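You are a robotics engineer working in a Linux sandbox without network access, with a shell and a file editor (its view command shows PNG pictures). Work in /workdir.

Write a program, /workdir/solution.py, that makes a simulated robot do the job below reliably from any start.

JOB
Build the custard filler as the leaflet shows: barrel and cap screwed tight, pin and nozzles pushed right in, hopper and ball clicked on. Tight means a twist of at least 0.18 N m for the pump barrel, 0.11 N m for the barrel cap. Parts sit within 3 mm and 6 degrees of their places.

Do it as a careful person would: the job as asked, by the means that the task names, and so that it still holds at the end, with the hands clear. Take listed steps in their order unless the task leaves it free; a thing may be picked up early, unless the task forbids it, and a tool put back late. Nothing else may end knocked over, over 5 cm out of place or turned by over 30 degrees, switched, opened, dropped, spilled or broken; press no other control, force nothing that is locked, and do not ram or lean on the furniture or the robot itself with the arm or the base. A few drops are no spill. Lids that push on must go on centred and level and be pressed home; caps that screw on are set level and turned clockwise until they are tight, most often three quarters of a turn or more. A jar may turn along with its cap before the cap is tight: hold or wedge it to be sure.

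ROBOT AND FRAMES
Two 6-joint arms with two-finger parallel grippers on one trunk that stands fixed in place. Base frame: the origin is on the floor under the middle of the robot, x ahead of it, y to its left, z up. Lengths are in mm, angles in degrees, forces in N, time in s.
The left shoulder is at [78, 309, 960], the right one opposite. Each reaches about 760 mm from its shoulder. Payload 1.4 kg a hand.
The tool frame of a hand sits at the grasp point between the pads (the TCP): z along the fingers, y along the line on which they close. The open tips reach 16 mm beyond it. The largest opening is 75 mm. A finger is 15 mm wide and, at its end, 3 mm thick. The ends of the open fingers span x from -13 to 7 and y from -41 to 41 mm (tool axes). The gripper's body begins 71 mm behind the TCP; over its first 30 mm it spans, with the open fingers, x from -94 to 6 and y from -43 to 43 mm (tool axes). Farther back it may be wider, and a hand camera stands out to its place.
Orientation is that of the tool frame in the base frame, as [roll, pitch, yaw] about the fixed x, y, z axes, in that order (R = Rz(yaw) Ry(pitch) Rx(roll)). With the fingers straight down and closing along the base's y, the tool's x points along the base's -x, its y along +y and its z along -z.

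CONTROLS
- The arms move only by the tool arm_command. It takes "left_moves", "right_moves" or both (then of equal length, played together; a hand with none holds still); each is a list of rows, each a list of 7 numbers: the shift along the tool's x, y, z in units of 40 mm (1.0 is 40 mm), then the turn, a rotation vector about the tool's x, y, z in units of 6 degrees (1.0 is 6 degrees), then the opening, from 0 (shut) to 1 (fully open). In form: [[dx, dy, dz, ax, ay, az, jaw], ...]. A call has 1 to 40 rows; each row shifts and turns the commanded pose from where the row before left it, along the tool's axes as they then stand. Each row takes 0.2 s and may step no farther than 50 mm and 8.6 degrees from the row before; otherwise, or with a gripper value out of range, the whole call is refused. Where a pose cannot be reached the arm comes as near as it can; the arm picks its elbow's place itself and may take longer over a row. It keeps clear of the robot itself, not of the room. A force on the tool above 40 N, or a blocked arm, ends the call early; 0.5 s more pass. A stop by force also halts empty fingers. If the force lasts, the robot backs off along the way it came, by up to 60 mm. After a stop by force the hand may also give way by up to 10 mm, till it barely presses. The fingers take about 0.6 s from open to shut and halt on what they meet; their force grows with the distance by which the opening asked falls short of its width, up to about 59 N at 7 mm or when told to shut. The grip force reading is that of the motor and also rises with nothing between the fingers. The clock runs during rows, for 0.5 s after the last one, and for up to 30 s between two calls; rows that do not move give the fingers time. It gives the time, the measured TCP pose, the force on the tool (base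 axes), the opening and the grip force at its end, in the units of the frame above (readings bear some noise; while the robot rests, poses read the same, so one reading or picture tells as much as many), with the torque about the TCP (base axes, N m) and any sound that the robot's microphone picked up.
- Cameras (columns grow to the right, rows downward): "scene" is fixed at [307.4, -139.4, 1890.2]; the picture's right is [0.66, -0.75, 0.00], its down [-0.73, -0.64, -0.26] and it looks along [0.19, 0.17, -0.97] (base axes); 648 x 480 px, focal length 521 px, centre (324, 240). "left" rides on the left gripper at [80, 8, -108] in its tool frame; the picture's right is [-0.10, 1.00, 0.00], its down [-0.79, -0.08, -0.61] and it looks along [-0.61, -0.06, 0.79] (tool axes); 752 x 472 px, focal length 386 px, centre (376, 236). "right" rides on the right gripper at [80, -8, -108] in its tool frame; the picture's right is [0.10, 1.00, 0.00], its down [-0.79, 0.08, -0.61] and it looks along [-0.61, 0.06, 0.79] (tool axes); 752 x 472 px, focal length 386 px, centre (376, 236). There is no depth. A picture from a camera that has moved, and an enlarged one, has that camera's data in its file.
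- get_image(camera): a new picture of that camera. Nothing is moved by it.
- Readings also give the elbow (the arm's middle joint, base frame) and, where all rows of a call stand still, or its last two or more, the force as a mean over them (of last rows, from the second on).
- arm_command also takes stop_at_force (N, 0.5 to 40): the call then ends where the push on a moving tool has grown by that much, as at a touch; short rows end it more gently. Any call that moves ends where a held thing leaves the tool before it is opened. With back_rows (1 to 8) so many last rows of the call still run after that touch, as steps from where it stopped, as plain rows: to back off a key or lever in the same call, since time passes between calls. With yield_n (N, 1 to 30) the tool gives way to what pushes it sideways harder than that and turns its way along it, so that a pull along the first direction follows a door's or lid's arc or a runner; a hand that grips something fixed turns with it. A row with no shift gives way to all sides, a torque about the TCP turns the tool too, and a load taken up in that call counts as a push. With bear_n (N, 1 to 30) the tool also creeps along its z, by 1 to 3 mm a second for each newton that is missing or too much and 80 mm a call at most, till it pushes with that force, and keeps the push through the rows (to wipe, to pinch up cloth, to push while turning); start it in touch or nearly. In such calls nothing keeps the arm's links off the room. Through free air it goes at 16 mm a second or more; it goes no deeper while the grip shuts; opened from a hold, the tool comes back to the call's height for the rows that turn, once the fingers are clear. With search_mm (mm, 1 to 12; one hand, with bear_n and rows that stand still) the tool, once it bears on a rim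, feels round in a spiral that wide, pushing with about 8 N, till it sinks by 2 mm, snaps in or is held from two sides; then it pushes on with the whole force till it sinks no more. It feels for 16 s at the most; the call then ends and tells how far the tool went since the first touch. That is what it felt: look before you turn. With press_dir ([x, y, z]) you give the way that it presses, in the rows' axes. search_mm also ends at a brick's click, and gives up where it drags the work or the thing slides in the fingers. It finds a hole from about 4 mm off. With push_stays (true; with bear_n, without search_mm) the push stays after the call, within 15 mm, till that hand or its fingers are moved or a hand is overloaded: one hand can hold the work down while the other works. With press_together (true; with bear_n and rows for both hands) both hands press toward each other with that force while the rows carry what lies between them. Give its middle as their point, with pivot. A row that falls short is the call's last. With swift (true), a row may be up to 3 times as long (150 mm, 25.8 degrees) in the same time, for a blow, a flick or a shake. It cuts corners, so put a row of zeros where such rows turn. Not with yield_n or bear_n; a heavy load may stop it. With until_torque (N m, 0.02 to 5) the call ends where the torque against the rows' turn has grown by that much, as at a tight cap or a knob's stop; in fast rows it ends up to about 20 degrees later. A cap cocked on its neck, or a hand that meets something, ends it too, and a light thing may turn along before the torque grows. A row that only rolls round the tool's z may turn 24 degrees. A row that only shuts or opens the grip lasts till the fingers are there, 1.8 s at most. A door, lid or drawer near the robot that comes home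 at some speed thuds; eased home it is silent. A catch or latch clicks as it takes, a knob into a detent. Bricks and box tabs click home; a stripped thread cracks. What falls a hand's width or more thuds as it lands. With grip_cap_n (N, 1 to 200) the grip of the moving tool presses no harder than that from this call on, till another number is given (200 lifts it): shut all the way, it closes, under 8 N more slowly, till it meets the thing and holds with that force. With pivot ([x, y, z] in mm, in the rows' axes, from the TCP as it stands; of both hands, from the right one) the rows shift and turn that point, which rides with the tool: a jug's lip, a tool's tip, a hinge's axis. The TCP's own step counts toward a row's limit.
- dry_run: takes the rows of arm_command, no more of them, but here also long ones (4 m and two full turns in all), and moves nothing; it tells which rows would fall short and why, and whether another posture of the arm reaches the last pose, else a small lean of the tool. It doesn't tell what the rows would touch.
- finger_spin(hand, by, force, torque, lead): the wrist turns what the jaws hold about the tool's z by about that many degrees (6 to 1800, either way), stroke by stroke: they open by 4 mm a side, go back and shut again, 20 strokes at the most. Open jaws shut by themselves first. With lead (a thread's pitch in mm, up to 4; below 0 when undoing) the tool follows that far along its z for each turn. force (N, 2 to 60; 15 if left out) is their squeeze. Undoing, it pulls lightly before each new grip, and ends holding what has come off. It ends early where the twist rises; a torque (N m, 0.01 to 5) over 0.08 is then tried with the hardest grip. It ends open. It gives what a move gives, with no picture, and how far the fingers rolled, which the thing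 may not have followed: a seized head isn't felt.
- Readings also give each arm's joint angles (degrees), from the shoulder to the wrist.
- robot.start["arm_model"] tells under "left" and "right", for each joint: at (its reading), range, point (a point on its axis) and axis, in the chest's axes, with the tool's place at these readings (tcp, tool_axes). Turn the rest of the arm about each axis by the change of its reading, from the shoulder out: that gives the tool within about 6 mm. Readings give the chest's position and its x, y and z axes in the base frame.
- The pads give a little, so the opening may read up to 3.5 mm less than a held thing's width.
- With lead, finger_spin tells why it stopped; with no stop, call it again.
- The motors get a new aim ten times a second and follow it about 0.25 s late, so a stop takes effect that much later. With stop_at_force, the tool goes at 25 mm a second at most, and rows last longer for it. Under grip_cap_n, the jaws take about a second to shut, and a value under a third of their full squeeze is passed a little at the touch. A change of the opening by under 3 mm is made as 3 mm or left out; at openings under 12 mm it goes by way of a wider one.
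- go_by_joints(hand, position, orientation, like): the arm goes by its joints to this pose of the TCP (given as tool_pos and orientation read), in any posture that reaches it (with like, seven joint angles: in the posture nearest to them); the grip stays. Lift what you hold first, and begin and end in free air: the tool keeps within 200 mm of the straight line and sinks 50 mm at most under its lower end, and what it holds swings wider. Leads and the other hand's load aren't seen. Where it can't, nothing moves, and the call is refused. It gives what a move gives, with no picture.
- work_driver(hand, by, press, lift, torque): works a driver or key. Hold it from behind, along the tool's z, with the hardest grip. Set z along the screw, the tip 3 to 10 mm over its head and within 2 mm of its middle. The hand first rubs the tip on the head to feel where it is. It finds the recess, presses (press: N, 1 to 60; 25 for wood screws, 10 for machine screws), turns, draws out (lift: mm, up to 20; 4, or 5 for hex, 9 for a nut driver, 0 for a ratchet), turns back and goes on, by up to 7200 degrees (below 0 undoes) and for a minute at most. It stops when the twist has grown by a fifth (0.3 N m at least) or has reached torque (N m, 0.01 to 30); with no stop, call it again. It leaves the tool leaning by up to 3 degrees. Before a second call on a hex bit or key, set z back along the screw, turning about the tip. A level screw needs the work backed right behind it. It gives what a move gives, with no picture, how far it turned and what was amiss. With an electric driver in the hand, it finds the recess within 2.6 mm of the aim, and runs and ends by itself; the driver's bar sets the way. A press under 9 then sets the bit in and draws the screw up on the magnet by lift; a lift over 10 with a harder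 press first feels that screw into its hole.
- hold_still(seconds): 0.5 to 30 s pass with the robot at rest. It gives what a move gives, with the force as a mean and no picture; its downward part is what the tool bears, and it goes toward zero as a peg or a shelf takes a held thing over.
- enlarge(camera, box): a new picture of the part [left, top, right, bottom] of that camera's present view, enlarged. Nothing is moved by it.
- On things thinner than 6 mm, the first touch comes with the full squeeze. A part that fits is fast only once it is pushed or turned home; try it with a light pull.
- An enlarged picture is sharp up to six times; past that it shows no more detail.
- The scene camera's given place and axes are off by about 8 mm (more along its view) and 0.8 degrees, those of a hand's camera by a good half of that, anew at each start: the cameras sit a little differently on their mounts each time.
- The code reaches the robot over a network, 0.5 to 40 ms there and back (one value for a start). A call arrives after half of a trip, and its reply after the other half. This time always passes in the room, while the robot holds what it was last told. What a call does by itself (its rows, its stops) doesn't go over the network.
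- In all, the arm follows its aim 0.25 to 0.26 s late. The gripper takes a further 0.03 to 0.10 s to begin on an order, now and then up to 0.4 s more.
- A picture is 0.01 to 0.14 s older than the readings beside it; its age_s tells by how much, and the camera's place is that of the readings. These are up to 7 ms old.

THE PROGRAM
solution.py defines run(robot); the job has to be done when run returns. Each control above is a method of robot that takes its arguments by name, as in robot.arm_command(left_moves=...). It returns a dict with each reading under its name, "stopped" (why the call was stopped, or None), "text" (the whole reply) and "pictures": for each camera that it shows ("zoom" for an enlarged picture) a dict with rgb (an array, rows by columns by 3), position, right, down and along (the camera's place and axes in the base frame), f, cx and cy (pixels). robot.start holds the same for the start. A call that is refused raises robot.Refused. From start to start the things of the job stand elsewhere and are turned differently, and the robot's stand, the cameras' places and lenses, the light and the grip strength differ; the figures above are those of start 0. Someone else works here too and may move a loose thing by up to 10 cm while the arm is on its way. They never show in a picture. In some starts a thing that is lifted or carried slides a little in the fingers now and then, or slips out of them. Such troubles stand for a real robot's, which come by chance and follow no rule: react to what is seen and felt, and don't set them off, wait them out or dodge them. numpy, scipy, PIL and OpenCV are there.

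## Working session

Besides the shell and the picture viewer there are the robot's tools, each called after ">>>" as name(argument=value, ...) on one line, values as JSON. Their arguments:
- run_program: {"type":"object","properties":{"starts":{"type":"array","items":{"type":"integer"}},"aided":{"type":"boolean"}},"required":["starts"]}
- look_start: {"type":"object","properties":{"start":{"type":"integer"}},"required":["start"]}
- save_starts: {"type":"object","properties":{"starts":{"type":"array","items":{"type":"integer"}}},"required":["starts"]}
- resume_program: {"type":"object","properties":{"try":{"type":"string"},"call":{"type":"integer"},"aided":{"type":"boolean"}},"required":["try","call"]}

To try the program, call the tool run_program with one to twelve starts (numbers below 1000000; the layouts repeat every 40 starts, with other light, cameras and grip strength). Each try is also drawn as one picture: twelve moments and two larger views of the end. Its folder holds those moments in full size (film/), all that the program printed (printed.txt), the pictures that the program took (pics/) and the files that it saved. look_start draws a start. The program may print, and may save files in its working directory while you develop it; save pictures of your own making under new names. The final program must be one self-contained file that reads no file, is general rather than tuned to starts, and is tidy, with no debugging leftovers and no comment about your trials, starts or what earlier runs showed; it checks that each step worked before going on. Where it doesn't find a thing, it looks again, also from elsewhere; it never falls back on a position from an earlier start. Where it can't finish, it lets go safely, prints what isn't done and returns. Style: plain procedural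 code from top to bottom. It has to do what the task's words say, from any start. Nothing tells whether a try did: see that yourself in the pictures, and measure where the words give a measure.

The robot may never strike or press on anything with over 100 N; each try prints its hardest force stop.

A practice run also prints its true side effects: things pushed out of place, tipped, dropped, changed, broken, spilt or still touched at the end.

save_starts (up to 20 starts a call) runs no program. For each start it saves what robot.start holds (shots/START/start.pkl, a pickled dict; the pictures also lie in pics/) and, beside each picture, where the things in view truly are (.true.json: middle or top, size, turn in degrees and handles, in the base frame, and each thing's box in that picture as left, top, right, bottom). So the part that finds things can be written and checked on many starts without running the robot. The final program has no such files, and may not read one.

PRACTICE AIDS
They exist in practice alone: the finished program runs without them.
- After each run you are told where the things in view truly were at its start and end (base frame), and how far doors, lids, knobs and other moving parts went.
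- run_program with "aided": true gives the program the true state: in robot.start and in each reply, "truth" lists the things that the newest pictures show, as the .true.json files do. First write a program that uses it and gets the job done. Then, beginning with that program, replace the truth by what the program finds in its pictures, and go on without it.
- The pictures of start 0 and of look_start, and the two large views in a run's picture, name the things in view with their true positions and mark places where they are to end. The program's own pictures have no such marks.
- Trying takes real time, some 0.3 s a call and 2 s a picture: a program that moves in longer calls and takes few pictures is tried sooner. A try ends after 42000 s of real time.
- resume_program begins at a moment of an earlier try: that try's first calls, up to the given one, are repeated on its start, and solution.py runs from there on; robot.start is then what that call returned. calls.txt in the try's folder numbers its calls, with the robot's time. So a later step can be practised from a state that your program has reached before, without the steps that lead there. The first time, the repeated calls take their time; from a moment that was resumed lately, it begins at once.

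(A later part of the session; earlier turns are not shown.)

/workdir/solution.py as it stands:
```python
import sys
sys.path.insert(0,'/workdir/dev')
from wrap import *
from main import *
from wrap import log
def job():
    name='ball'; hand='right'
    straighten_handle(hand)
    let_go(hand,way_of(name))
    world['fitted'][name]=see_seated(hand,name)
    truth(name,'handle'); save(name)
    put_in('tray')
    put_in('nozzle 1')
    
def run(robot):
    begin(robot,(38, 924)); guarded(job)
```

```bash
cd /workdir/dev/src; cat d_arm.py; echo -----; cat f_planning.py
```

```text
# ---------------------------------------------------------------- the robot and the room

SIDE, OTHER = {'left': 1, 'right': -1}, {'left': 'right', 'right': 'left'}
LOWEST, HIGHEST = np.array([[-148, -88, 20, -88, 2, -118], [173, 118, 175, 88, 178, 118]])
FOREARM, CROOK = np.hypot(245, 60), np.degrees(np.arctan2(60, 245))
STIFFNESS = np.radians([80, 80, 80, 10, 10, 10])  # N m for each degree that a joint is short of its aim
FRICTION_LAG = np.array([0.27, 0.8, 0.8, 0.6, 0.4, 0.45])
STRAIN = 150  # an aim much farther than this from the tool counts as a blocked arm
BACKLASH = np.array([0.17, 0, 0, 0, 0.12, 0])
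HOME = np.array([-20, -8, 100, 80, 90, 0.0])
STAND = [box(-70, 170, -400, 400, 845, 895), lathe([(0, 895), (30, 895), (30, 1900), (0, 1900)], shift([-20, 0, 0]))]

KNUCKLE = [(7.9, 0, -13), (7.9, 6.4, -13), (-29.5, 0, -12), (-29.5, 3, -13)]
HEEL = [(8.7, 0, -56), (8.7, 24, -56), (-39, 0, -27), (-39, 24, -56)]
FINGER = [KNUCKLE + [(7.2, 0, 15.5), (7.2, 2.2, 14.2), (-4.7, 0, 16.5), (-4, 2.2, 15.5)],
          KNUCKLE + HEEL + [(8.7, 18, -42.6)], HEEL + [(-94, 0, -43), (-94, 0, -56), (-94, 24, -56)]]
FINGERS = {side: [hull(np.array(piece) * [1, side, 1]) for piece in FINGER] for side in (1, -1)}
PALM = box(-95, 9, -62, 62, -101, -55)
FINGER_POINTS = np.unique(np.vstack([outline(FINGERS[1][:1], Z, 8)[0], outline(FINGERS[1][1:], Z, 22)[0],
                                     *FINGER]).round(), axis=0)
HAND_BALLS = np.array([(x, y, -83, 14) for x in range(-82, 0, 19) for y in (-31, -10, 10, 31)]
                      + [(-44, 0, -120, 44), (-44, 0, -166, 44), (85, 0, -114, 26), (55, 0, -128, 16), (25, 0, -138, 16)])
FINGER_EDGES = [[(7.22, 2.11, 14.13), (7.88, 6.34, -12.82), (8.67, 17.89, -42.58)],
                [(-4.7, -0.11, 16.44), (-16.85, -0.15, 2.89), (-28.4, 0.45, -11.04), (-38.96, 0.57, -26.72)],
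                [(7.22, 2.11, 14.13), (6.76, 0, 15.3), (-4.7, -0.11, 16.44)]]

# What the program knows. world: the poses of the body and the board, of the loose parts, and (in the body's frame)
# of the fitted ones. arms: each arm's aim, readings and calibration, and what it holds.
robot = None
world = {}
arms = {}


def links(hand, joints):
    """The frames that the six joints carry, and last the tool's; the joints' axes are in joint_axes."""
    joints = np.asarray(joints, float) - [0, 0, 90, 0, 90, 0]
    origins = [(60, 300 * SIDE[hand], 960), (20, 0, 0), (0, 0, 264), (245, 0, 60), (74, 0, 0), (0, 0, 0)]
    frames = [np.eye(4)]
    for k, (origin, axis) in enumerate(zip(origins, joint_axes(hand))):
        frames.append(frames[-1] @ shift(origin) @ turn(axis, joints[..., k]))
    return frames[1:] + [frames[-1] @ shift([166.3, 0, -44]) @ turn(Y, 90)]


def joint_axes(hand):
    return [-SIDE[hand] * Z, Y, Y, Y, SIDE[hand] * Z, -SIDE[hand] * X]


def joints_for(hand, tool):
    """The joint angles for a pose of the tool; out of reach, the elbow comes out straight."""
    side = SIDE[hand]
    x, y, z, position = np.moveaxis(tool[..., :3, :], -1, 0)
    wrist = position - 166.3 * z - 44 * x - [60, 300 * side, 960]
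    heading = np.arctan2(wrist[..., 1], wrist[..., 0])
    ahead = np.stack([np.cos(heading), np.sin(heading), 0 * heading], -1)
    pitch = np.arctan2((z * ahead).sum(-1), z[..., 2]) % (2 * np.pi)
    yaw = np.arcsin(np.cross(ahead, z)[..., 2].clip(-1, 1))
    out, up = length(wrist[..., :2]) - 20 - 74 * np.sin(pitch), wrist[..., 2] - 74 * np.cos(pitch)
    elbow = np.arccos(((out ** 2 + up ** 2 - 264 ** 2 - FOREARM ** 2) / (2 * 264 * FOREARM)).clip(-1, 1))
    shoulder = np.arctan2(out, up) - np.arctan2(FOREARM * np.sin(elbow), 264 + FOREARM * np.cos(elbow))
    top = np.sin(pitch)[..., None] * Z - np.cos(pitch)[..., None] * ahead
    roll = np.arctan2((top * y).sum(-1), -(top * x).sum(-1))
    angles = [-side * heading, shoulder, elbow, pitch - shoulder - elbow, side * yaw, -side * roll]
    return np.degrees(np.stack(angles, -1)) + [0, 0, CROOK, -CROOK, 90, 0]


def room_in_joints(joints):
    """How far the joints are from their limits."""
    return np.minimum(joints - LOWEST, HIGHEST - joints).min(-1)


def tool_of(hand):
    return links(hand, arms[hand]['joints'] + arms[hand]['offsets'])[-1]


def hand_shape(gap):
    return [PALM] + [solid for side in (1, -1) for solid in placed(FINGERS[side], shift([0, side * gap / 2, 0]))]


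def arm_balls(frames):
    """The middles and radii of balls that cover the forearm, the wrist and the hand without its fingers."""
    balls = [(2, (245 * k / 6, 0, 60 * k / 6, 42)) for k in range(7)] + [(3, (35, 0, 50, 40)), (3, (74, 0, 62, 40))]
    balls += [(6, ball) for ball in HAND_BALLS]
    middles = np.stack([frames[k][..., :3, :] @ [*ball[:3], 1] for k, ball in balls], -2)
    return middles, np.array([ball[3] for _, ball in balls])


def arm_shape(hand):
    """The shape of a forearm and its hand as they stand."""
    frames = links(hand, arms[hand]['joints'] + arms[hand]['offsets'])
    balls = [placed([sphere(radius, radius)], shift(middle - radius * Z))[0] for middle, radius in zip(*arm_balls(frames))]
    return balls + placed(hand_shape(arms[hand]['gap']), frames[6])


def things(without=()):
    """The shape of the body and of all parts that stand about or are fitted."""
    poses = {**world['loose'], **{name: world['body'] @ seat for name, seat in world['fitted'].items()}}
    shape = [] if 'body' in without else placed(BODY, world['body'])
    return shape + [solid for name, at in poses.items() if name not in without
                    for solid in placed(kind(name)['shape'], at)]


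def clearance(hand, joints, gap, shape, load=np.zeros((0, 3)), tips=True):
    """For each posture: how far the arm, and a load (points in the tool's frame), keep from a shape and the room."""
    frames = links(hand, joints)
    fingers = FINGER_POINTS[tips | (FINGER_POINTS[:, 2] < 0)] + [0, gap / 2, 0]
    local, (middles, radii) = np.vstack([fingers, fingers * [1, -1, 1], load]), arm_balls(frames)
    points = np.hstack([middles, local @ frames[6][:, :3, :3].transpose(0, 2, 1) + frames[6][:, None, :3, 3]])
    other_arm = arms[OTHER[hand]]['stays'] or [box(-100, 300, *np.sort(-SIDE[hand] * np.array([220, 460])), 915, 1350)]
    on_board = carried(inverse(world['board']), points)
    leaflet = np.maximum(180 + 0.3 * on_board[..., 2] - on_board[..., 1], on_board[..., 2] - 300)
    gaps = np.minimum.reduce([distance(shape + world['unseen'] + STAND, points, 80), on_board[..., 2], leaflet,
                              distance(other_arm, points, 100) - 20])
    return (gaps - np.r_[radii, np.zeros(len(local))]).min(1)


# ---------------------------------------------------------------- moving
# The joints are springs with friction. Each move therefore aims a little past its goal, by the lag that the joint
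# last showed in that direction, and a push is made by aiming as far past the contact as the force takes.

def note(reply):
    """Takes in the readings of a reply."""
    world['snaps'] += 'snap' in str(reply.get('heard'))
    for hand, arm in arms.items():
        rotation = Rotation.from_euler('xyz', reply[hand + '_orientation'], degrees=True).as_matrix()
        angles = np.delete(reply[hand + '_joint angles'], 2)
        # The pose reading is finer than the angle readings, except where the elbow is almost straight.
        errors = untwist(inverse(links(hand, angles + np.eye(7, 6))[-1]) @ pose(rotation, reply[hand + '_tool_pos']))
        errors *= [0.4, 0.4, 0.4, 1, 1, 1]
        slopes = errors[6] - errors[:6]
        arm['read'] = angles + np.linalg.solve(slopes @ slopes.T + np.eye(6), slopes @ errors[6])
        arm['joints'] = np.clip(arm.get('joints', arm['read']), arm['read'] - BACKLASH, arm['read'] + BACKLASH)
        arm['gap'] = reply[hand + '_finger_gap']
        arm['force'] = np.array(reply.get(hand + '_mean force') or reply[hand + '_force'])
        arm['torque'] = np.array(reply[hand + '_ft_torque'])
    return reply


def set_aim(hand, joints):
    """Goes to a posture close by with the absolute command, after which the arm's aim is known exactly."""
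    tool = links(hand, joints)[-1]
    angles = Rotation.from_matrix(tool[:3, :3]).as_euler('xyz', degrees=True)
    note(robot.go_by_joints(hand=hand, position=tool[:3, 3].tolist(), orientation=angles.tolist()))
    arms[hand].update(aim=np.array(joints), aim_known=True, rested=False)


def play(hand, aims, **options):
    """Runs through the aims (joint angles), a row for each. Gives the last reply."""
    arm, path = arms[hand], [arms[hand]['aim']]
    arm['rested'] = False
    for aim in np.clip(aims, LOWEST - 5 * np.eye(6)[2], HIGHEST):
        step = untwist(inverse(links(hand, path[-1])[-1]) @ links(hand, aim)[-1])
        path.extend(np.linspace(path[-1], aim, int(max(length(step[:3]) / 44, length(step[3:]) / 7.8)) + 2)[1:])
    tools = links(hand, path)[-1]
    rows = np.c_[untwist(inverse(tools[:-1]) @ tools[1:]) / [40, 40, 40, 6, 6, 6], [arm['jaw'] / 75] * (len(path) - 1)]
    for first in range(0, len(rows), 40):
        reply = note(robot.arm_command(**{hand + '_moves': rows[first:first + 40].tolist()}, **options))
        if reply['stopped']:
            arm.update(aim=arm['read'], aim_known=False)
            return reply
    arm['aim'] = path[-1]
    return reply


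def open_jaw(hand, opening):
    arms[hand].update(jaw=min(opening, 75), held=None)
    play(hand, [arms[hand]['aim']])


def shut_jaw(hand, force):
    arms[hand]['jaw'] = 0
    play(hand, [arms[hand]['aim']] * 3, grip_cap_n=force)


def resting(hand):
    """The aim that leaves each joint where it is, in the middle of what its friction holds."""
    return arms[hand]['read'] + (arms[hand]['lag'][0] - arms[hand]['lag'][1]) / 2


def follow(hand, path, **options):
    """Moves along true postures, leading each joint by its lag."""
    arm = arms[hand]
    path = np.vstack([arm['joints'], path - arm['offsets']])
    steps, moving = np.diff(path, axis=0), np.abs(path - path[0]).max(0) > 0.12
    ways = np.where(np.abs(steps) > 0.01, np.sign(steps), np.sign(path[-1] - path[0]))
    aims = path[1:] + ways * (np.where(ways > 0, *arm['lag']) + BACKLASH)
    reply = play(hand, np.where(moving, [*aims, aims[-1]], resting(hand)), **options)
    return reply, ways[-1] * (np.abs(path[-1] - path[0]) > 0.6)


def glide(hand, goal, speed=60, learn=False, **options):
    """Moves the tool in a straight line. In free air it can learn the joints' lag on the way."""
    arm, start = arms[hand], tool_of(hand)
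    step = untwist(inverse(start) @ goal)
    count = int(max(length(step[:3]), 4 * length(step[3:])) / (0.2 * speed)) + 1
    tools = np.array([start @ twist(step * k / count) for k in range(1, count + 1)])
    reply, ways = follow(hand, joints_for(hand, tools), **options)
    log('    glide', (joints_for(hand, goal) - joints_for(hand, start)).round(1), 'err', (joints_for(hand, goal) - arm['joints'] - arm['offsets']).round(2), 'aim-read', (arm['aim'] - arm['read']).round(2), 'L' * learn)  #dev
    if learn and not reply['stopped']:
        lag = np.clip((arm['aim'] - arm['read']) * ways, -1, 2.5)
        arm['lag'] += 0.5 * np.array([ways > 0, ways < 0]) * (lag - arm['lag'])
    return reply


def settle(hand, goal, way=-Z):
    """Comes to rest at a pose after a short run-up in every joint, ready to go on along way."""
    joints = joints_for(hand, goal)
    run_up = joints - joints_for(hand, shift(-12 * way) @ goal)
    run_up = np.where(run_up < -0.02, -1, 1) * np.maximum(np.abs(run_up), [0.45, 0.8, 0.8, 0.8, 0.8, 0.8])
    follow(hand, np.linspace(arms[hand]['joints'] + arms[hand]['offsets'], joints - run_up, 3)[1:])
    glide(hand, goal, 35, learn=True)


def levers(hand, point):
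    """How far a point of the hand moves for a degree of each joint, and about which axes it turns."""
    frames = links(hand, arms[hand]['joints'] + arms[hand]['offsets'])
    axes = np.array([frame[:3, :3] @ axis for frame, axis in zip(frames, joint_axes(hand))])
    return np.radians(np.cross(axes, point - np.array(frames[:6])[:, :3, 3])), axes


def trim(hand, point, target):
    """Sets the wrist so that the shoulder alone will bring a point of the tool down onto a target.

    Joints at rest stay stuck, which makes this finer than a move of the whole arm.
    """
    arm, extra = arms[hand], np.zeros(6)
    for count in range(7):
        here = carried(tool_of(hand), point)
        moves, needed = levers(hand, here)[0], np.zeros(6)
        needed[[1, 3, 4]] = np.linalg.solve(moves[[1, 3, 4]].T, target - here)
        misses = length(moves[:, :2]) * np.abs(needed) * [0, 0, 0, 1, 1, 0]
        log('    trim', (needed * length(moves[:, :2]))[3:5].round(2), (here - target)[2].round(1))  #dev
        if misses.max() < 0.5 + 0.1 * count:
            return
        if count == 0:
            ways = np.where(needed < 0, -1, 1)
            lags = np.where(ways > 0, *arm['lag']) + BACKLASH
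        extra += 0.5 * needed * (count > 0) * (misses > 0.45)
        goal = arm['joints'] + needed + extra
        aims = [goal - ways * (lags + 0.8)] * 2 + [goal + ways * lags] * 2
        play(hand, np.where(misses > 0.45, aims, resting(hand)))


def push(hand, tool, point, forces, **options):
    """Aims at a pose of the tool, and past it by what it takes to push at a point with each force in turn."""
    arm, joints = arms[hand], joints_for(hand, tool)
    ways = np.clip(20 * (joints_for(hand, shift(forces[0] / length(forces[0])) @ tool) - joints), -1, 1)
    bends = np.asarray(forces) @ np.degrees(levers(hand, point)[0]).T / 1000 / STIFFNESS
    return play(hand, joints - arm['offsets'] + ways * np.where(ways > 0, *arm['lag']) + bends, **options)


def backward(tool):
    """The level direction from the fingers toward the camera's side."""
    direction = (tool[:3, 0] - tool[:3, 2]) * [1, 1, 0]
    return direction / length(direction)


def load_of(hand):
    arm = arms[hand]
    return carried(arm['grip'], kind(arm['held'])['skin']) if arm['held'] else np.zeros((0, 3))


def route(hand, goal):
    """Postures that lead to a goal posture clear of everything, going up and over where need be."""
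    arm, shape, load = arms[hand], things(), load_of(hand)
    nodes = [arm['joints'] + arm['offsets'], goal]
    ends = links(hand, nodes)[-1]
    end_room = clearance(hand, nodes, arm['gap'], shape, load)
    cruise = world['board'][2, 3] + 125 + length(load).max(initial=20).clip(None, 70)  # over the tallest loose part
    lifted = [[0], [1]]
    for tool, group in zip(ends, lifted):
        inward = ([60, 300 * SIDE[hand], 0] - tool[:3, 3]) * [1, 1, 0]
        for up in (0, 40, 90, 150, 220, 290):
            for aside in (0 * Z, 0.12 * inward, 0.3 * inward, -0.3 * inward, 60 * backward(tool)):
                joints = joints_for(hand, shift(up * Z + aside) @ tool)
                if up + length(aside) and room_in_joints(joints) > 2:
                    group.append(len(nodes))
                    nodes.append(joints)
    tools, checked = links(hand, nodes)[-1], {}

    def span(a, b):
        return length(tools[a, :3, 3] - tools[b, :3, 3]) + 2 * np.abs(nodes[a] - nodes[b]).max()

    def free(a, b, widening):
        """Whether the way is high enough, and clear by a margin that widens with the distance from both ends."""
        if (a, b) not in checked:
            joints = np.linspace(nodes[a], nodes[b], int(span(a, b) / 18) + 2)
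            points = links(hand, joints)[-1][:, :3, 3]
            offsets = points[:, None] - ends[:, :3, 3]
            floor = np.minimum(cruise, (ends[:, 2, 3] - 15 + 0.6 * length(offsets[..., :2])).min(1))
            gaps = clearance(hand, joints, arm['gap'], shape, load) if all(points[:, 2] >= floor) else -np.inf
            checked[a, b] = gaps, length(offsets)
        gaps, from_ends = checked[a, b]
        return np.all(gaps >= np.minimum(26, (end_room - 2 + widening * from_ends).min(1)))

    ways = sorted((span(0, a) + span(a, b) + span(b, 1), a, b) for a in lifted[0] for b in lifted[1])
    for widening, (_, a, b) in itertools.product((0.15, 0.06, 0), ways):
        if all(free(i, j, widening) for i, j in ((0, a), (b, 1), (a, b)) if i != j):
            return [nodes[k] for k in dict.fromkeys([0, a, b, 1])]
    raise Trouble('there is no free way for the %s arm' % hand)


def travel(hand, goal):
    """Goes to a pose of the tool, or to a posture, by a free way. The other arm goes home first, unless it has to stay."""
    arm, other = arms[hand], arms[OTHER[hand]]
    if not other['home'] and not other['stays']:
        travel(OTHER[hand], HOME)
    if not arm['aim_known']:
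        set_aim(hand, arm['read'])
    stops, path = route(hand, goal if goal is HOME else joints_for(hand, goal)), []
    for a, b in zip(stops, stops[1:]):
        step = untwist(inverse(links(hand, a)[-1]) @ links(hand, b)[-1])
        count = int(max(length(step[:3]) / 30, length(step[3:]) / 5.5, np.abs(b - a).max() / 7)) + 2
        share = np.arange(1, count + 1) / count
        path.extend(a + np.outer(share - np.sin(2 * np.pi * share) / 10, b - a))
    arm['home'] = False
    reply, _ = follow(hand, np.array(path))
    if reply['stopped']:
        raise Trouble('the %s arm %s' % (hand, reply['stopped']))
    arm['home'] = goal is HOME


-----
# ---------------------------------------------------------------- choosing grasps

FINGERTIP = np.array([1, 0, 15.0])

# The leaflet's order, and each part's seat in the body's frame.
SEATS = {'ring 1': (INLET, 0, 61.5), 'ring 2': (PUMP, 0, 61.5), 'cone 1': (INLET, 0, 70), 'cone 2': (PUMP, 0, 70),
         'barrel': (PUMP, 0, 69.5), 'spring': (PUMP, 0, 82), 'piston': (PUMP, 0, 112), 'cap': (PUMP, 0, 135),
         'collar': (PUMP, 0, 153), 'handle': (0, 0, 194), 'pin': (0, -15.7, 194), 'ball': (118.2, 0, 202),
         'tray': (60, -92, 11.6), 'nozzle 1': (35, -56, 43.6), 'nozzle 2': (85, -56, 43.6),
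         'hopper': (INLET, 0, 69.5), 'lid': (INLET, 0, 170.4)}

# pinches: where the lowest corner of the fingers may take the part. headings: which way they may point in its frame.
# width: across the pinch. squeeze: the grip's force. entry: how far from its seat the part comes to the mouth.
# drop: how far from its seat it is let go. mate: the part that it goes into or onto.
# tight: the twist that it is screwed to. pressed: whether it has to be pressed home.
HANDLING = {
    'ring': dict(pinches=[(x, 0, 3) for x in (-21, 21)], width=6, squeeze=12, entry=20.5, drop=17),
    'cone': dict(pinches=[(0, 0, 14)], width=12, squeeze=20, entry=12, drop=1),
    'barrel': dict(pinches=[(0, 0, 50)], width=44, squeeze=20, entry=12.5, drop=6, tight=0.18),
    'spring': dict(pinches=[(0, 0, 17)], width=32, squeeze=10, entry=63, drop=49, mate='barrel'),
    'piston': dict(pinches=[(0, 0, 52)], width=12, squeeze=25, entry=33, drop=2, mate='barrel'),
    'cap': dict(pinches=[(0, 0, 3)], width=55.5, squeeze=25, entry=36, drop=6, mate='piston', tight=0.11),
    'collar': dict(pinches=[(0, 0, 3)], width=26, squeeze=25, entry=32, drop=3, mate='piston'),
    'handle': dict(pinches=[(118.3, 0, 9.5)], headings=(70, 90, 110, 250, 270, 290), width=8, squeeze=60, entry=20,
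                   drop=0, lean=10),
    'pin': dict(pinches=[(0, 0.5, -4.5)], steepest=34, width=17.5, squeeze=60, entry=42, drop=14, fit='push'),
    'ball': dict(pinches=[(0, 0, 4)], width=32, squeeze=60, entry=16, drop=0, mate='handle', fit='snap'),
    'tray': dict(pinches=[(x, 0, 5) for x in (-48.3, 48.3)], headings=(90, 270), width=2.2, squeeze=30, entry=5, drop=1),
    'nozzle': dict(pinches=[(0, -9, -7)], width=19.8, squeeze=60, entry=23, drop=0, lean=-8, fit='push'),
    'hopper': dict(pinches=[(x, 0, 86) for x in (-50.7, 50.7)], width=3.2, squeeze=40, entry=12.5, drop=0, fit='snap'),
    'lid': dict(pinches=[(0, 0, 15)], width=23, squeeze=30, entry=8, drop=1, mate='hopper'),
}


def grasp_at(pinch, heading, tilt, upright):
    """The tool's pose for a pinch. The more the fingers are tilted, the deeper they take an upright part."""
    tool = pointing(heading, tilt) @ shift(-FINGERTIP - upright * np.clip((tilt - 10) / 5, 0, 6) * X)
    return shift(pinch - Z * carried(tool, FINGER[0])[:, 2].min()) @ tool


for key, part in KIT.items():
    part.update({'headings': (90,), 'steepest': 54, 'lean': 0, 'mate': None, 'tight': 0, 'fit': 'loose', **HANDLING[key]})
    part.update(way=Y if part['axis'] is Y else -Z)
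    ways = list(itertools.product(part['pinches'], part['headings'], range(-2, part['steepest'] + 1, 4)))
    part['grasps'] = np.array([grasp_at(*way, part['axis'] is not Y) for way in ways])
    part['slant'] = np.array([abs(tilt - 20) / 150 for _, _, tilt in ways])
    if part['axis'] is Y:
        part.update(turns=turn(Y, np.arange(-60, 61, 5)), roll=np.abs(np.arange(-60, 61, 5)) / 150)
    else:
        part.update(turns=turn(Z, np.arange(0, 360, 6 if part['axis'] is Z else 180 if key == 'tray' else 360)), roll=0)


def ease(hand, tools, gap, shape):
    """How well the arm can pass through each row of tool poses: above 0 if it can, and about 1 if with ease."""
    joints = joints_for(hand, tools)
    room = np.minimum((room_in_joints(joints) - 2) / 18, (joints[..., 2] - 22) / 45).min(-1)  # a bent elbow is steadier
    free, possible = np.full(room.shape, -1.0), room > 0
    if possible.any():
        gaps = clearance(hand, joints[possible].reshape(-1, 6), gap, shape, tips=False)
        free[possible] = (gaps.reshape(possible.sum(), -1).min(1) - 2) / 12
    return np.minimum(room, free).clip(None, 1) + 0.03 * (room + free).clip(None, 5) * (np.minimum(room, free) > 0)


def reach(name, at, seated=False):
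    """For each hand and grasp: the ease of holding a part at a pose, and that pose with the part turned for it."""
    part = kind(name)
    steps = np.outer([part['drop'], part['entry'] + 10], -at[:3, :3] @ part['way']) if seated else np.outer([0, 35], Z)
    poses, shape = at @ part['turns'], things([name])
    tools = shift(steps) @ (poses @ part['grasps'][:, None])[:, :, None]
    eases = np.array([ease(hand, tools, min(75, part['width'] + (8 if seated else 18)), shape) for hand in SIDE])
    eases = np.where(eases > 0, eases * (1 - part['roll'] * (1 if seated else 2)), -1)
    return eases.max(-1), poses[eases.argmax(-1)]


def best_grasp(name, source, target):
    """Of two reaches: the least ease, the hand, the tool's pose in the part's frame, and the part's two poses."""
    least = np.minimum(source[0], target[0])
    worth = np.where(least > 0, least + 0.2 * (source[0] + target[0]) - kind(name)['slant'], -9)
    k = np.unravel_index(worth.argmax(), worth.shape)
    log('  grasp', name, list(SIDE)[k[0]], 'tilt', round(np.degrees(np.arccos(-kind(name)['grasps'][k[1]][2, 2]))), source[0][k].round(2), target[0][k].round(2)) if least[k] > 0 and VERBOSE else 0  #dev
    return least[k], list(SIDE)[k[0]], kind(name)['grasps'][k[1]], source[1][k], target[1][k]


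def plan(name, goal):
    """Chooses how to take a part to its seat or, where no one grasp does that well, to a free place on the way.

    Gives the hand, the grasp, the part's poses at both ends, and whether that end is the seat.
    """
    part, source, target = kind(name), reach(name, world['loose'][name]), reach(name, goal, True)
    least, *direct = best_grasp(name, source, target)
    best = 3 * least, *direct, True
    for x, y in itertools.product(range(-300, 401, 70), (-130, -50, 30)) if least < 0.25 else ():
        for yaw in (0,) if part['axis'] is Z else (-30, 0, 30):
            place = world['board'] @ shift([x, y, -part['low']]) @ turn(Z, yaw)
            if distance(things([name]), carried(place, part['skin'])).min() > 30:
                between = reach(name, place)
                first, *choice = best_grasp(name, source, between)
                second = best_grasp(name, between, target)[0]
                worth = min(first, second) + 0.2 * second - length(place[:3, 3] - world['loose'][name][:3, 3]) / 2000
                best = max(best, (worth if min(first, second) > 0 else -1, *choice, False), key=lambda result: result[0])
    if best[0] <= 0:
        raise Trouble('the %s is out of reach' % name)
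    return best[1:]


def plan_strokes(name):
    """Chooses the hand and the grasp that can turn a fitted part farthest. Gives the tool's poses in the part's frame."""
    part, shape, best = kind(name), things([name]), (0, None, [])
    holds = part['turns'][::-1] @ part['grasps'][:, None]
    for hand in SIDE:
        tools = (world['body'] @ shift(SEATS[name]) @ holds)[:, :, None]
        for row, eases in zip(holds, ease(hand, tools, part['width'] + 10, shape)):
            first = eases.argmin()
            for good, run in itertools.groupby(np.roll(np.arange(len(row)), -first), lambda k: eases[k] > 0.3):
                run = list(run)
                best = max(best, (good * eases[run].clip(0, 0.7).sum(), hand, row[run]), key=lambda result: result[0])
    if len(best[2]) < 4:
        raise Trouble('there is no room to turn the %s' % name)
    return best[1:]


def plan_hold(hand, name):
    """Chooses where a hand's shut fingers are to hold the body down while the other hand pushes a part in sideways.

    Only the front of the plate keeps the body from tipping over the pin's high push.
    """
    spots = [(x, y, 12) for x in (-100, -70, -40, -15, 60) for y in (-112, -60) if y < -100 or name != 'pin']
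    spots = [spot for spot in spots if name == 'pin' or spot[0] < 0] + [(0, 0, 206)] * (name != 'pin')
    ways = list(itertools.product(spots, range(-60, 241, 20), (0, 15, 30, 42)))
    tools = world['body'] @ np.array([grasp_at(np.array(spot), *way, False) for spot, *way in ways])
    eases = ease(hand, shift(np.outer([0, 30], Z)) @ tools[:, None], 0, things())
    if eases.max() <= 0:
        raise Trouble('there is no room to hold the body')
    k = np.argmax(np.where(eases > 0, eases - [abs(spot[0] - SEATS[name][0]) / 400 + tilt / 300 for spot, _, tilt in ways], -9))
    log('  hold', hand, ways[k], eases[k].round(2), joints_for(hand, tools[k]).round())  #dev
    return tools[k]


VERBOSE = True; log = print  #dev
```

```bash
cd /workdir/dev/src; cat g_handling.py; cd ..; cat wrap.py go.py
```

```text
# ---------------------------------------------------------------- taking parts up

def find_again(hand, name, pictures):
    """Seeks a part that is not where it was: near that place, from farther off too, and then all over the board."""
    place = carried(world['loose'].pop(name), kind(name)['middle'])
    for view in (None, (330, 20), (330, 30, 35), (330, 30, -35)):
        tool = view and viewpoint(hand, place, *view)
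        if tool is not None:
            world['unseen'] = placed([box(-110, 110, -110, 110, -50, 70)], shift(place))
            travel(hand, tool)
            world['unseen'] = []
            pictures = pictures + [snap(hand)]
        at, worth = search(pictures, name, place)
        if worth > 0.6:
            world['loose'][name] = at
            return
    if survey([name]):
        raise Trouble('the %s is not to be found' % name)


def locate(hand, name):
    """Takes a close look at a loose part. Tells whether it still stands about where it was thought to."""
    part, others, guess = kind(name), things([name]), world['loose'][name]
    picture = snap(hand)
    for wide, slope in ((5, 2 if part['axis'] is Y else 0.4), (8, 7)):
        spread = [wide, wide, wide / 2, slope, slope, 0 if part['axis'] is Z else wide / 2]
        at, quality = fit([picture], part['shape'], guess, shift(carried(guess, part['middle'])), spread, others)
        if quality > 0.45:
            break
    else:
        find_again(hand, name, [picture])
        return False
    if name == 'handle':
        ends = [at, at @ shift([117.3, 0, 0]) @ turn(Z, 180)]
        at = max(ends, key=lambda end: fit([picture], part['shape'][1:], end, end, [0.7] * 3 + [0] * 3,
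                                           placed(part['shape'][:1], end))[1])
    world['loose'][name] = at
    return length(at[:3, 3] - guess[:3, 3]) < 15


def grasp(hand, name, at, tool, squeeze):
    """Shuts the fingers on a part, which should be at a pose for which the tool was to be at another."""
    arm, part = arms[hand], kind(name)
    log('pick miss', untwist(inverse(tool) @ tool_of(hand)).round(1))  #dev
    shut_jaw(hand, squeeze)
    log('gap', arm['gap'], 'for', part['width'], untwist(inverse(tool) @ tool_of(hand)).round(1))  #dev
    off_centre = carried(inverse(tool_of(hand)) @ tool, FINGERTIP)[1]
    arm.update(held=name, grip=shift(-off_centre * Y) @ inverse(tool_of(hand)) @ at)
    return holding(hand)


def holding(hand):
    """Whether the fingers stand as far apart as the part in them is wide."""
    width = kind(arms[hand]['held'])['width']
    return max(width - 4.5, 0.25 * width) < arms[hand]['gap'] < width + 3


def pick(name, goal):
    """Takes a part up. Gives the hand, where the part is to go, and whether that is its seat."""
    part = kind(name)
    for _ in range(7):
        hand, hold, world['loose'][name], end, seated = plan(name, goal)
        if arms[hand]['aim_known']:
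            open_jaw(hand, part['width'] + 18)
        travel(hand, shift(40 * Z) @ world['loose'][name] @ hold)
        settle(hand, shift(32 * Z) @ world['loose'][name] @ hold)
        if not locate(hand, name):
            continue
        settle(hand, shift(24 * Z) @ world['loose'][name] @ hold)
        if not locate(hand, name):
            continue
        at = world['loose'][name]
        glide(hand, at @ hold, 40)
        if grasp(hand, name, at, at @ hold, part['squeeze']):
            glide(hand, shift(25 * Z) @ tool_of(hand))
            if see_held(hand, [snap(hand, held_points(hand))], things([name])):
                del world['loose'][name]
                return hand, end, seated
            glide(hand, shift(2 * Z) @ at @ hold)
        open_jaw(hand, part['width'] + 18)
        glide(hand, shift(35 * Z) @ at @ hold)
    raise Trouble('the %s cannot be taken up' % name)


def held_pose(hand):
    return tool_of(hand) @ arms[hand]['grip']


def held_points(hand):
    skin = carried(tool_of(hand), load_of(hand))
    return np.vstack([skin + 12, skin - 12])


def see_held(hand, pictures, blockers):
    """Measures how the part sits in the fingers. Tells whether it is there."""
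    arm, best = arms[hand], (None, 0)
    pinch = tool_of(hand) @ shift([-2, 0, 10])
    for spread in ([1, 0.6, 1, 0.7, 2, 0.7], [4, 1, 4, 2, 7, 2], [7, 1.5, 7, 4, 16, 4]):
        result = fit(pictures, kind(arm['held'])['shape'], held_pose(hand), pinch, spread, blockers)
        best = result if result[1] > best[1] + 0.04 else best
        if best[1] > 0.52:
            break
    if best[1] > 0.38:
        arm['grip'] = inverse(tool_of(hand)) @ best[0]
    return best[1] > 0.38 and holding(hand)


def let_go(hand, way=-Z):
    """Opens the fingers and draws them back against a direction."""
    open_jaw(hand, kind(arms[hand]['held'])['width'] + 10)
    glide(hand, shift(-30 * way) @ tool_of(hand), 50)


def set_down(hand, place):
    """Sets the held part down on the board."""
    arm, tool = arms[hand], place @ inverse(arms[hand]['grip'])
    travel(hand, shift(30 * Z) @ tool)
    glide(hand, shift(-4 * Z) @ tool, 35)
    world['loose'][arm['held']] = held_pose(hand)
    let_go(hand)


# ---------------------------------------------------------------- putting parts in

def assembly(without=None):
    """The shape of the parts that are fitted."""
    return [solid for name, seat in world['fitted'].items() if name != without
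            for solid in placed(kind(name)['shape'], world['body'] @ seat)]


def seat_of(name):
    """A part's seat in the body's frame, shifted with the part that it goes into or onto."""
    part, mouth = kind(name), SEATS[name] - kind(name)['entry'] * kind(name)['way']
    moved = world['fitted'][part['mate']] @ inverse(shift(SEATS[part['mate']])) if part['mate'] else np.eye(4)
    return moved @ shift(SEATS[name]) if name == 'ball' else shift(SEATS[name] + carried(moved, mouth) - mouth)


def way_of(name):
    return (world['body'] @ seat_of(name))[:3, :3] @ kind(name)['way']


def look(hand, name, wide=1.5):
    """Measures the body, the mate and the held part from close by a part's seat. Gives an enlarged picture."""
    part, arm = kind(name), arms[hand]
    mouth = world['body'] @ shift(SEATS[name] - part['entry'] * part['way'])
    held = placed(part['shape'], held_pose(hand)) if arm['held'] else []
    points = corners(mouth[:3, 3], 35)
    pictures = [snap(hand), snap(hand, np.vstack([points, held_points(hand)]) if held else points)]
    best = None, 0
    for spread in (wide, 6, 12):
        at, _ = fit(pictures[:1], BODY, world['body'], mouth, [spread] * 3 + [spread / 6] * 3, held + assembly())
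        result = fit(pictures, BODY, at, mouth, [1, 1, 1, 0.25, 0.25, 0.25], held + assembly())
        best = result if result[1] > best[1] + 0.03 else best
        if best[1] > 0.48:
            break
    if best[1] < 0.4:
        raise Trouble('the body is not to be seen from the seat of the %s' % name)
    world['body'] = best[0]
    body, mate = placed(BODY, world['body']), part['mate']
    if mate and held:
        at = world['body'] @ world['fitted'][mate]
        slack = (at, [0.7, 0.7, 0.7, 1, 5, 0.5]) if mate == 'handle' else (mouth, [1.2, 1.2, 0.5, 0.8, 0.8, 0.4])
        at, quality = fit(pictures, kind(mate)['shape'], at, *slack, held + body + assembly(mate))
        if quality > 0.4:
            world['fitted'][mate] = inverse(world['body']) @ at
    if held and not see_held(hand, pictures[1:], body + assembly(name)):
        raise Trouble('the %s has left the fingers' % name)
    log('look', name, misfit(hand, name).round(1) if held else '', mate and (seat_of(name)[:3, 3] - SEATS[name]).round(1))  #dev
    return pictures[1]


def come_near(hand, name, tool):
    """Goes to a pose near a part's seat, given in the body's frame, after a look from farther off."""
    for back in (45, 20, 0):
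        off = shift(back * (backward(world['body'] @ tool) + 0.5 * Z)) @ world['body'] @ tool
        joints = joints_for(hand, off)
        if min(room_in_joints(joints) - 3, joints[2] - 36, clearance(hand, [joints], arms[hand]['gap'], things(), load_of(hand))[0] - 8) > 0:
            break
    travel(hand, off)
    look(hand, name, 5)
    travel(hand, world['body'] @ tool)


def misfit(hand, name):
    """The shift and turn of the held part from its seat."""
    return untwist(inverse(world['body'] @ seat_of(name)) @ held_pose(hand))


def short_of(hand, name):
    """How far the held part still has to go along its way."""
    return -misfit(hand, name)[:3] @ kind(name)['way']


def off_line(hand, name):
    return length(np.cross(misfit(hand, name)[:3], kind(name)['way']))


def tool_before(hand, name, back, lean=np.eye(4)):
    """The tool's pose when the held part is that far from its seat. Once well in, it heads for the plain seat."""
    part = kind(name)
    seat = seat_of(name) if back > max(part['entry'] - 20, 4) else shift(SEATS[name])
    return world['body'] @ seat @ shift(-back * part['way']) @ lean @ inverse(arms[hand]['grip'])


def sideways(hand, name):
    """The direction across a part's way in which the camera judges distances worst, and the one square to it."""
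    across = np.cross(held_pose(hand)[:3, 3] - eye_of(hand)[:3, 3], way_of(name))
    return np.cross(way_of(name), across) / length(across), across / length(across)


def rock(hand, name, force):
    """Pushes the held part lightly along its way and moves it round, so that it slips in."""
    angles, sizes = np.arange(20) * np.pi / 3, np.r_[np.linspace(0.7, 1.7, 15), 1.3, 0.9, 0.5, 0, 0]
    round_and_round = np.c_[np.sin(angles), 0.7 * np.sin(angles - np.minimum(angles, np.pi / 2))] * sizes[:, None]
    push(hand, tool_before(hand, name, short_of(hand, name)), held_pose(hand)[:3, 3],
         force * way_of(name) + round_and_round @ sideways(hand, name))
    log('rock', misfit(hand, name).round(1))  #dev


def enter(hand, name):
    """Steers the held part by sight into the mouth of its seat. Where it sticks, it tries again a little aside.

    A part with little play leans, so that one edge dips in first, and is drawn against that side of the mouth.
    """
    arm, part, upright = arms[hand], kind(name), kind(name)['way'][2] != 0
    inside = max(part['entry'] - 4, part['drop'] + 1.5)
    lean, low_side = turn(X, part['lean']), np.sign(part['lean']) * np.cross(part['way'], X)
    for aside in (0, 0, 1.2, -1.2, 0, 2.4, -2.4, 0, 3.5, -3.5):
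        offset = shift(aside * sideways(hand, name)[0])
        for _ in range(4):
            settle(hand, offset @ tool_before(hand, name, part['entry'] + 10, lean), way_of(name))
            look(hand, name)
            error = untwist(inverse(offset @ tool_before(hand, name, short_of(hand, name), lean) @ arm['grip']) @ held_pose(hand))
            if length(error[:3]) < (3 if upright else 2) and length(error[3:]) < 2 and short_of(hand, name) > part['entry'] + 6:
                break
        if upright:
            trim(hand, arm['grip'][:3, 3], (offset @ tool_before(hand, name, part['entry']) @ arm['grip'])[:3, 3])
            lower = (part['entry'] - 7 - short_of(hand, name)) / levers(hand, held_pose(hand)[:3, 3])[0][1, 2]
            lead = (arm['lag'][0] + arm['lag'][1]) / 2 + lower * np.array([[0.3], [0.6], [0.8], [1], [1]])
            play(hand, resting(hand) + lead * np.eye(6)[1])
        else:
            glide(hand, offset @ tool_before(hand, name, part['entry'] - 8, lean), 14)
        log('dip', aside, misfit(hand, name).round(1), 'inside', inside)  #dev
        if part['lean']:
            glide(hand, tool_before(hand, name, part['entry'] - 6, shift(8 * low_side) @ lean), 14)
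            log('wipe', misfit(hand, name).round(1))  #dev
            glide(hand, tool_before(hand, name, part['entry'] - 10, shift(4 * low_side)), 20)
            log('straight', misfit(hand, name).round(1))  #dev
        if short_of(hand, name) > inside:
            rock(hand, name, 2.5)
        look(hand, name)
        if short_of(hand, name) < inside and off_line(hand, name) < {'piston': 13, 'handle': 6}.get(part['mate'], 3.5):
            if part['mate'] == 'piston':  # the rod leans with the part that is now round it
                world['fitted']['piston'] = shift(SEATS['piston'])
            return
        glide(hand, shift((short_of(hand, name) - part['entry'] - 16) * way_of(name)) @ tool_of(hand), 40)
    raise Trouble('the %s does not go into its seat' % name)


def feed(hand, name):
    """Moves the held part on along its way, a little at a time, until it is at its depth or sticks."""
    part = kind(name)
    for _ in range(8):
        if short_of(hand, name) < part['drop'] + 1.5:
            return
        back = max(short_of(hand, name) - 14, part['drop'] - 1)
        glide(hand, tool_before(hand, name, back), 35)
        log('feed', round(back, 1), misfit(hand, name).round(1), arms[hand]['force'])  #dev
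        if short_of(hand, name) > back + 4:
            rock(hand, name, 3.5)
            if short_of(hand, name) > back + 4:
                return


def hold_body(hand, name):
    """Bears down on the body with one hand, while the other stays with the part that it is about to push."""
    arms[OTHER[hand]]['stays'] = arm_shape(OTHER[hand])
    tool = plan_hold(hand, name)
    open_jaw(hand, 0)
    travel(hand, shift(30 * Z) @ tool)
    glide(hand, shift(-6 * Z) @ tool, 35)
    push(hand, tool_of(hand), carried(tool_of(hand), FINGERTIP), np.outer(np.linspace(2, 30, 10), -Z))
    log('holding', untwist(inverse(tool) @ tool_of(hand)).round(1), arms[hand]['force'])  #dev


def relax(hand):
    """Takes the push off."""
    play(hand, np.linspace(arms[hand]['aim'], resting(hand), 8))


def release_body(hand):
    relax(hand)
    glide(hand, shift(30 * Z) @ tool_of(hand))
    travel(hand, HOME)
    arms[OTHER[hand]]['stays'] = []


def press(hand, name, depth):
    """Pushes the held part on, harder and harder, until it has twice been seen within depth of its seat."""
    arm, snaps, there = arms[hand], world['snaps'], 0
    for force in range(4, 37, 4):
        rock(hand, name, force)
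        look(hand, name)
        aim, tool = links(hand, [arm['aim'], arm['read']])[-1][:, :3, 3]
        log('PUSH', force, misfit(hand, name).round(1), arms[hand]['force'], length(aim - tool).round(), (arm['aim'] - arm['read']).round()); truth(name)  #dev
        there += short_of(hand, name) < depth and kind(name)['fit'] == 'push'
        if there == 2 or world['snaps'] > snaps or length(aim - tool) > STRAIN or not arm['aim_known']:
            break
    relax(hand)


def straighten_handle(hand):
    """Moves the ball, and with it the handle, to the middle of the handle's play."""
    lead = np.zeros(3)
    for _ in range(6):
        look(hand, 'ball')
        error = SEATS['ball'] - carried(inverse(world['body']), held_pose(hand)[:3, 3])
        log('straighten', error.round(1))  #dev
        if abs(error[1]) < 1.2 and error[2] < 2:
            return
        lead = 0.7 * lead + error * [0, 1, 1]
        glide(hand, shift(world['body'][:3, :3] @ (error + lead)) @ tool_of(hand), 25)


def shift_grip(hand, name, back):
    """Takes a part that sticks in its seat that much farther back, so that the fingers do not meet the body."""
    at, tool = held_pose(hand), shift(-back * way_of(name)) @ tool_of(hand)
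    open_jaw(hand, kind(name)['width'] + 14)
    glide(hand, tool, 30)
    if not grasp(hand, name, at, tool, kind(name)['squeeze']):
        raise Trouble('the %s has left the fingers' % name)


def see_seated(hand, name):
    """Measures where a part that has been let go sits on the body."""
    part, close = kind(name), look(hand, name, 2)
    guess = world['body'] @ seat_of(name)
    at, quality = fit([close], part['shape'], guess, guess @ shift(part['middle']), [1.5, 1.5, 3, 2, 2, 1],
                      placed(BODY, world['body']) + assembly(name))
    log('SEATED', name, round(quality, 2), untwist(inverse(guess) @ at).round(1))  #dev
    return inverse(world['body']) @ at


def bring(name):
    """Takes a part up and feeds it into its seat. Gives the hand that holds it there."""
    seated = False
    while not seated:
        goal = world['body'] @ shift(SEATS[name])
        hand, end, seated = pick(name, goal)
        if not seated:
            set_down(hand, end)
    arms[hand]['grip'] = arms[hand]['grip'] @ inverse(end) @ goal
    come_near(hand, name, inverse(world['body']) @ tool_before(hand, name, kind(name)['entry'] + 20))
    enter(hand, name)
    save('entered ' + name)  #dev
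    return hand


def stroke(hand, name, holds, squeeze):
    """Grips a fitted part at the first hold, turns it through the others and lets go. Gives the twist at the end."""
    arm = arms[hand]
    at = world['body'] @ shift([*SEATS[name][:2], world['fitted'][name][2, 3]])
    glide(hand, at @ holds[0], 40)
    if not grasp(hand, name, at, at @ holds[0], squeeze):
        open_jaw(hand, kind(name)['width'] + 16)
        return 0
    follow(hand, joints_for(hand, shift(-3 * Z) @ at @ holds[1:]))
    twist = arm['torque'][2] + np.cross(tool_of(hand)[:3, 3] - at[:3, 3], arm['force'])[2] / 1000
    log('stroke', squeeze, len(holds), 'twist %.2f' % twist, untwist(inverse(at @ holds[-1]) @ tool_of(hand)).round(1), arm['force'], arm['torque'])  #dev
    if arm['aim_known']:
        play(hand, [resting(hand)])
    else:
        set_aim(hand, arm['read'])
    open_jaw(hand, kind(name)['width'] + 16)
    follow(hand, joints_for(hand, at @ holds[::-1]))
    return twist


def screw(name):
    """Turns a part down its thread in long strokes with a grip that slips at the end, then tight in short firm ones."""
    part, (hand, holds) = kind(name), plan_strokes(name)
    middle = holds[len(holds) // 2 - 2:][:4]
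    open_jaw(hand, part['width'] + 16)
    come_near(hand, name, world['fitted'][name] @ shift(20 * Z) @ holds[len(holds) // 2])
    follow(hand, joints_for(hand, world['body'] @ world['fitted'][name] @ shift(5 * Z) @ holds[len(holds) // 2::-1]))
    last, firm = np.inf, 0
    for _ in range(40):
        world['fitted'][name] = see_seated(hand, name)
        height = world['fitted'][name][2, 3] - SEATS[name][2]
        if firm >= 2:
            break
        if firm or height < 0.4 or height > last - 0.01 * len(holds):
            firm = firm + 1 if stroke(hand, name, middle, 130 * part['tight']) > part['tight'] + 0.12 else 0
            last = np.inf
        else:
            stroke(hand, name, holds, 75 * part['tight'])
            last = height
    glide(hand, shift(30 * Z) @ tool_of(hand))


def put_in(name):
    finish(bring(name), name)


def finish(hand, name):
    part = kind(name)
    if part['axis'] is Y:
        hold_body(OTHER[hand], name)
    if name == 'pin':
        press(hand, name, 14)
        shift_grip(hand, name, 12)
    if part['fit'] != 'loose':
        press(hand, name, 2)
    else:
        feed(hand, name)
    if part['axis'] is Y:
        release_body(OTHER[hand])
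    if name == 'ball':
        straighten_handle(hand)
    let_go(hand, way_of(name))
    world['fitted'][name] = shift(SEATS[name])
    world['fitted'][name] = see_seated(hand, name)
    if kind(name)['tight']:
        save('set ' + name)  #dev
        screw(name)
    truth(name)  #dev
    save(name)  #dev
"""dev wrapper: logs calls, draws fits, saves state for resuming"""
import os, sys, pickle, time, traceback, glob, json
import numpy as np, cv2
import main as m, dv
class Rob:
    def __init__(s,robot,n=0): s.r=robot; s.start=robot.start; s.Refused=robot.Refused; s.n=n; s.t=robot.start.get('time',0); s.log=[]; s.truth=robot.start.get('truth')
    def __getattr__(s,name):
        def f(**k):
            r=getattr(s.r,name)(**k)
            if name!='dry_run': s.n+=1
            s.t=r.get('time',s.t)
            if r.get('truth'): s.truth=r['truth']
            if r.get('stopped'): log('STOPPED',r['stopped'])
            for l in r.get('text','').split('\n'):
                if any(w in l for w in ('sound','hear','click','thud','crack','leant')): log('SOUND',l)
            for p in r.get('pictures',{}).values():
                p['n']=s.n
                if name in('get_image','enlarge'): os.makedirs('my',exist_ok=True); cv2.imwrite('my/%d.png'%s.n,p['rgb'][...,::-1],[cv2.IMWRITE_PNG_COMPRESSION,1])
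            s.log.append((s.n,name,k,{a:b for a,b in r.items() if a!='pictures'}))
            return r
        return f
T0=time.time()
def log(*a):
    with open('dev.txt','a') as f: print('[%d %.0fs r%.0f]'%(m.robot.n,m.robot.t,time.time()-T0),*a,file=f)
def name_of(shape):
    return 'body' if shape is m.BODY else next((k for k,v in m.KIT.items() if v['shape'] is shape),'other')
def pretty(T): return m.untwist(T).round(1)
FITS=[]; quiet=[0]
def hook():
    fit=m.fit
    def fit2(pictures,shape,guess,frame,spread,blockers=()):
        at,q=fit(pictures,shape,guess,frame,spread,blockers)
        if not quiet[0]:
            log('  fit',name_of(shape),[p.get('n') for p in pictures],'q %.2f'%q,'d',m.untwist(m.inverse(frame)@at@m.inverse(guess)@frame).round(1))
            FITS.append(([{k:v for k,v in p.items() if k in('n','f','cx','cy','pose','hand')} for p in pictures],name_of(shape),shape,guess,frame,spread,blockers,at,q))
        return at,q
    m.fit=fit2
    for fn in ('search','find_body'):
        def w(f,fn):
            def g(*a,**k):
                quiet[0]+=1
                try: r=f(*a,**k)
                finally: quiet[0]-=1
                log(' ',fn,a[1:2],'%.2f'%r[1],None if r[0] is None else pretty(m.inverse(m.world.get('board',np.eye(4)))@r[0]))
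                if a and r[0] is not None and r[1]>0.5: FITS.append(([{k:v for k,v in p.items() if k in('n','f','cx','cy','pose','hand')} for p in a[0]],a[1],m.kind(a[1])['shape'],r[0],r[0],None,m.things([a[1]]),r[0],r[1]))
                return r
            return g
        setattr(m,fn,w(getattr(m,fn),fn))
    m.log=log; m.save=save; m.truth=truth; m.pretty=pretty
def save(tag):
    w={k:v for k,v in m.world.items() if k!='cameras'}; w['cameras']={c:{a:b for a,b in p.items() if a!='rgb'} for c,p in m.world['cameras'].items()}
    pickle.dump((w,m.arms),open('state_%d.pkl'%m.robot.n,'wb')); log('STATE',tag)
def truth(*names):
    t={}
    for x in m.robot.truth or []: t.setdefault(x['name'],[]).append(x)
    if 'filler body' not in t: return
    b=t['filler body'][0]; B=m.shift(b['centre'])@m.turn(m.Z,b['yaw'])@m.shift([-2.5,45,-103])
    key={'tray':'drip','lid':'hopper top','ball':'ball'}
    names=[key.get(n.split()[0],n.split()[0]) for n in names]
    log('TRUTH body',b['centre'],b['yaw'],b['tilt'],[(x['name'],(m.carried(m.inverse(B),x['centre'])).round().astype(int).tolist(),round(x['yaw']-b['yaw']),x['tilt']) for n in t for x in t[n] if n!='filler body' and abs(m.carried(m.inverse(B),x['centre'])[0])<140 and (not names or any(w in n for w in names))])
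def begin(robot,resume=None):
    m.robot=Rob(robot,resume[1] if resume else 0); hook()
    if resume:
        w,a=pickle.load(open(glob.glob('/workdir/runs/%03d_start%s/state_%d.pkl'%(resume[0],resume[2] if len(resume)>2 else '*',resume[1]))[0],'rb')); m.world['snaps']=0; m.world.update(w); m.arms.update(a); [x.setdefault('stays',[]) for x in a.values()]; m.world['body']=m.twist(m.untwist(m.world['body']))
def end():
    pickle.dump(FITS,open('fits.pkl','wb')); pickle.dump(m.robot.log,open('log.pkl','wb'))
def guarded(f):
    try: f()
    except Exception: log(traceback.format_exc()); print(traceback.format_exc()[-200:])
    finally: end()
"""go.py RUN CALL 'python code' : writes the dev solution"""
import sys
res=None if sys.argv[1]=='-' else (int(sys.argv[1].split('.')[0]),int(sys.argv[2]))+tuple(sys.argv[1].split('.')[1:])
body=''.join('    '+l+'\n' for l in sys.argv[3].split('\n'))
open('/workdir/solution.py','w').write("import sys\nsys.path.insert(0,'/workdir/dev')\nfrom wrap import *\nfrom main import *\nfrom wrap import log\ndef job():\n"+body+"def run(robot):\n    begin(robot,%r); guarded(job)\n"%(res,))
```

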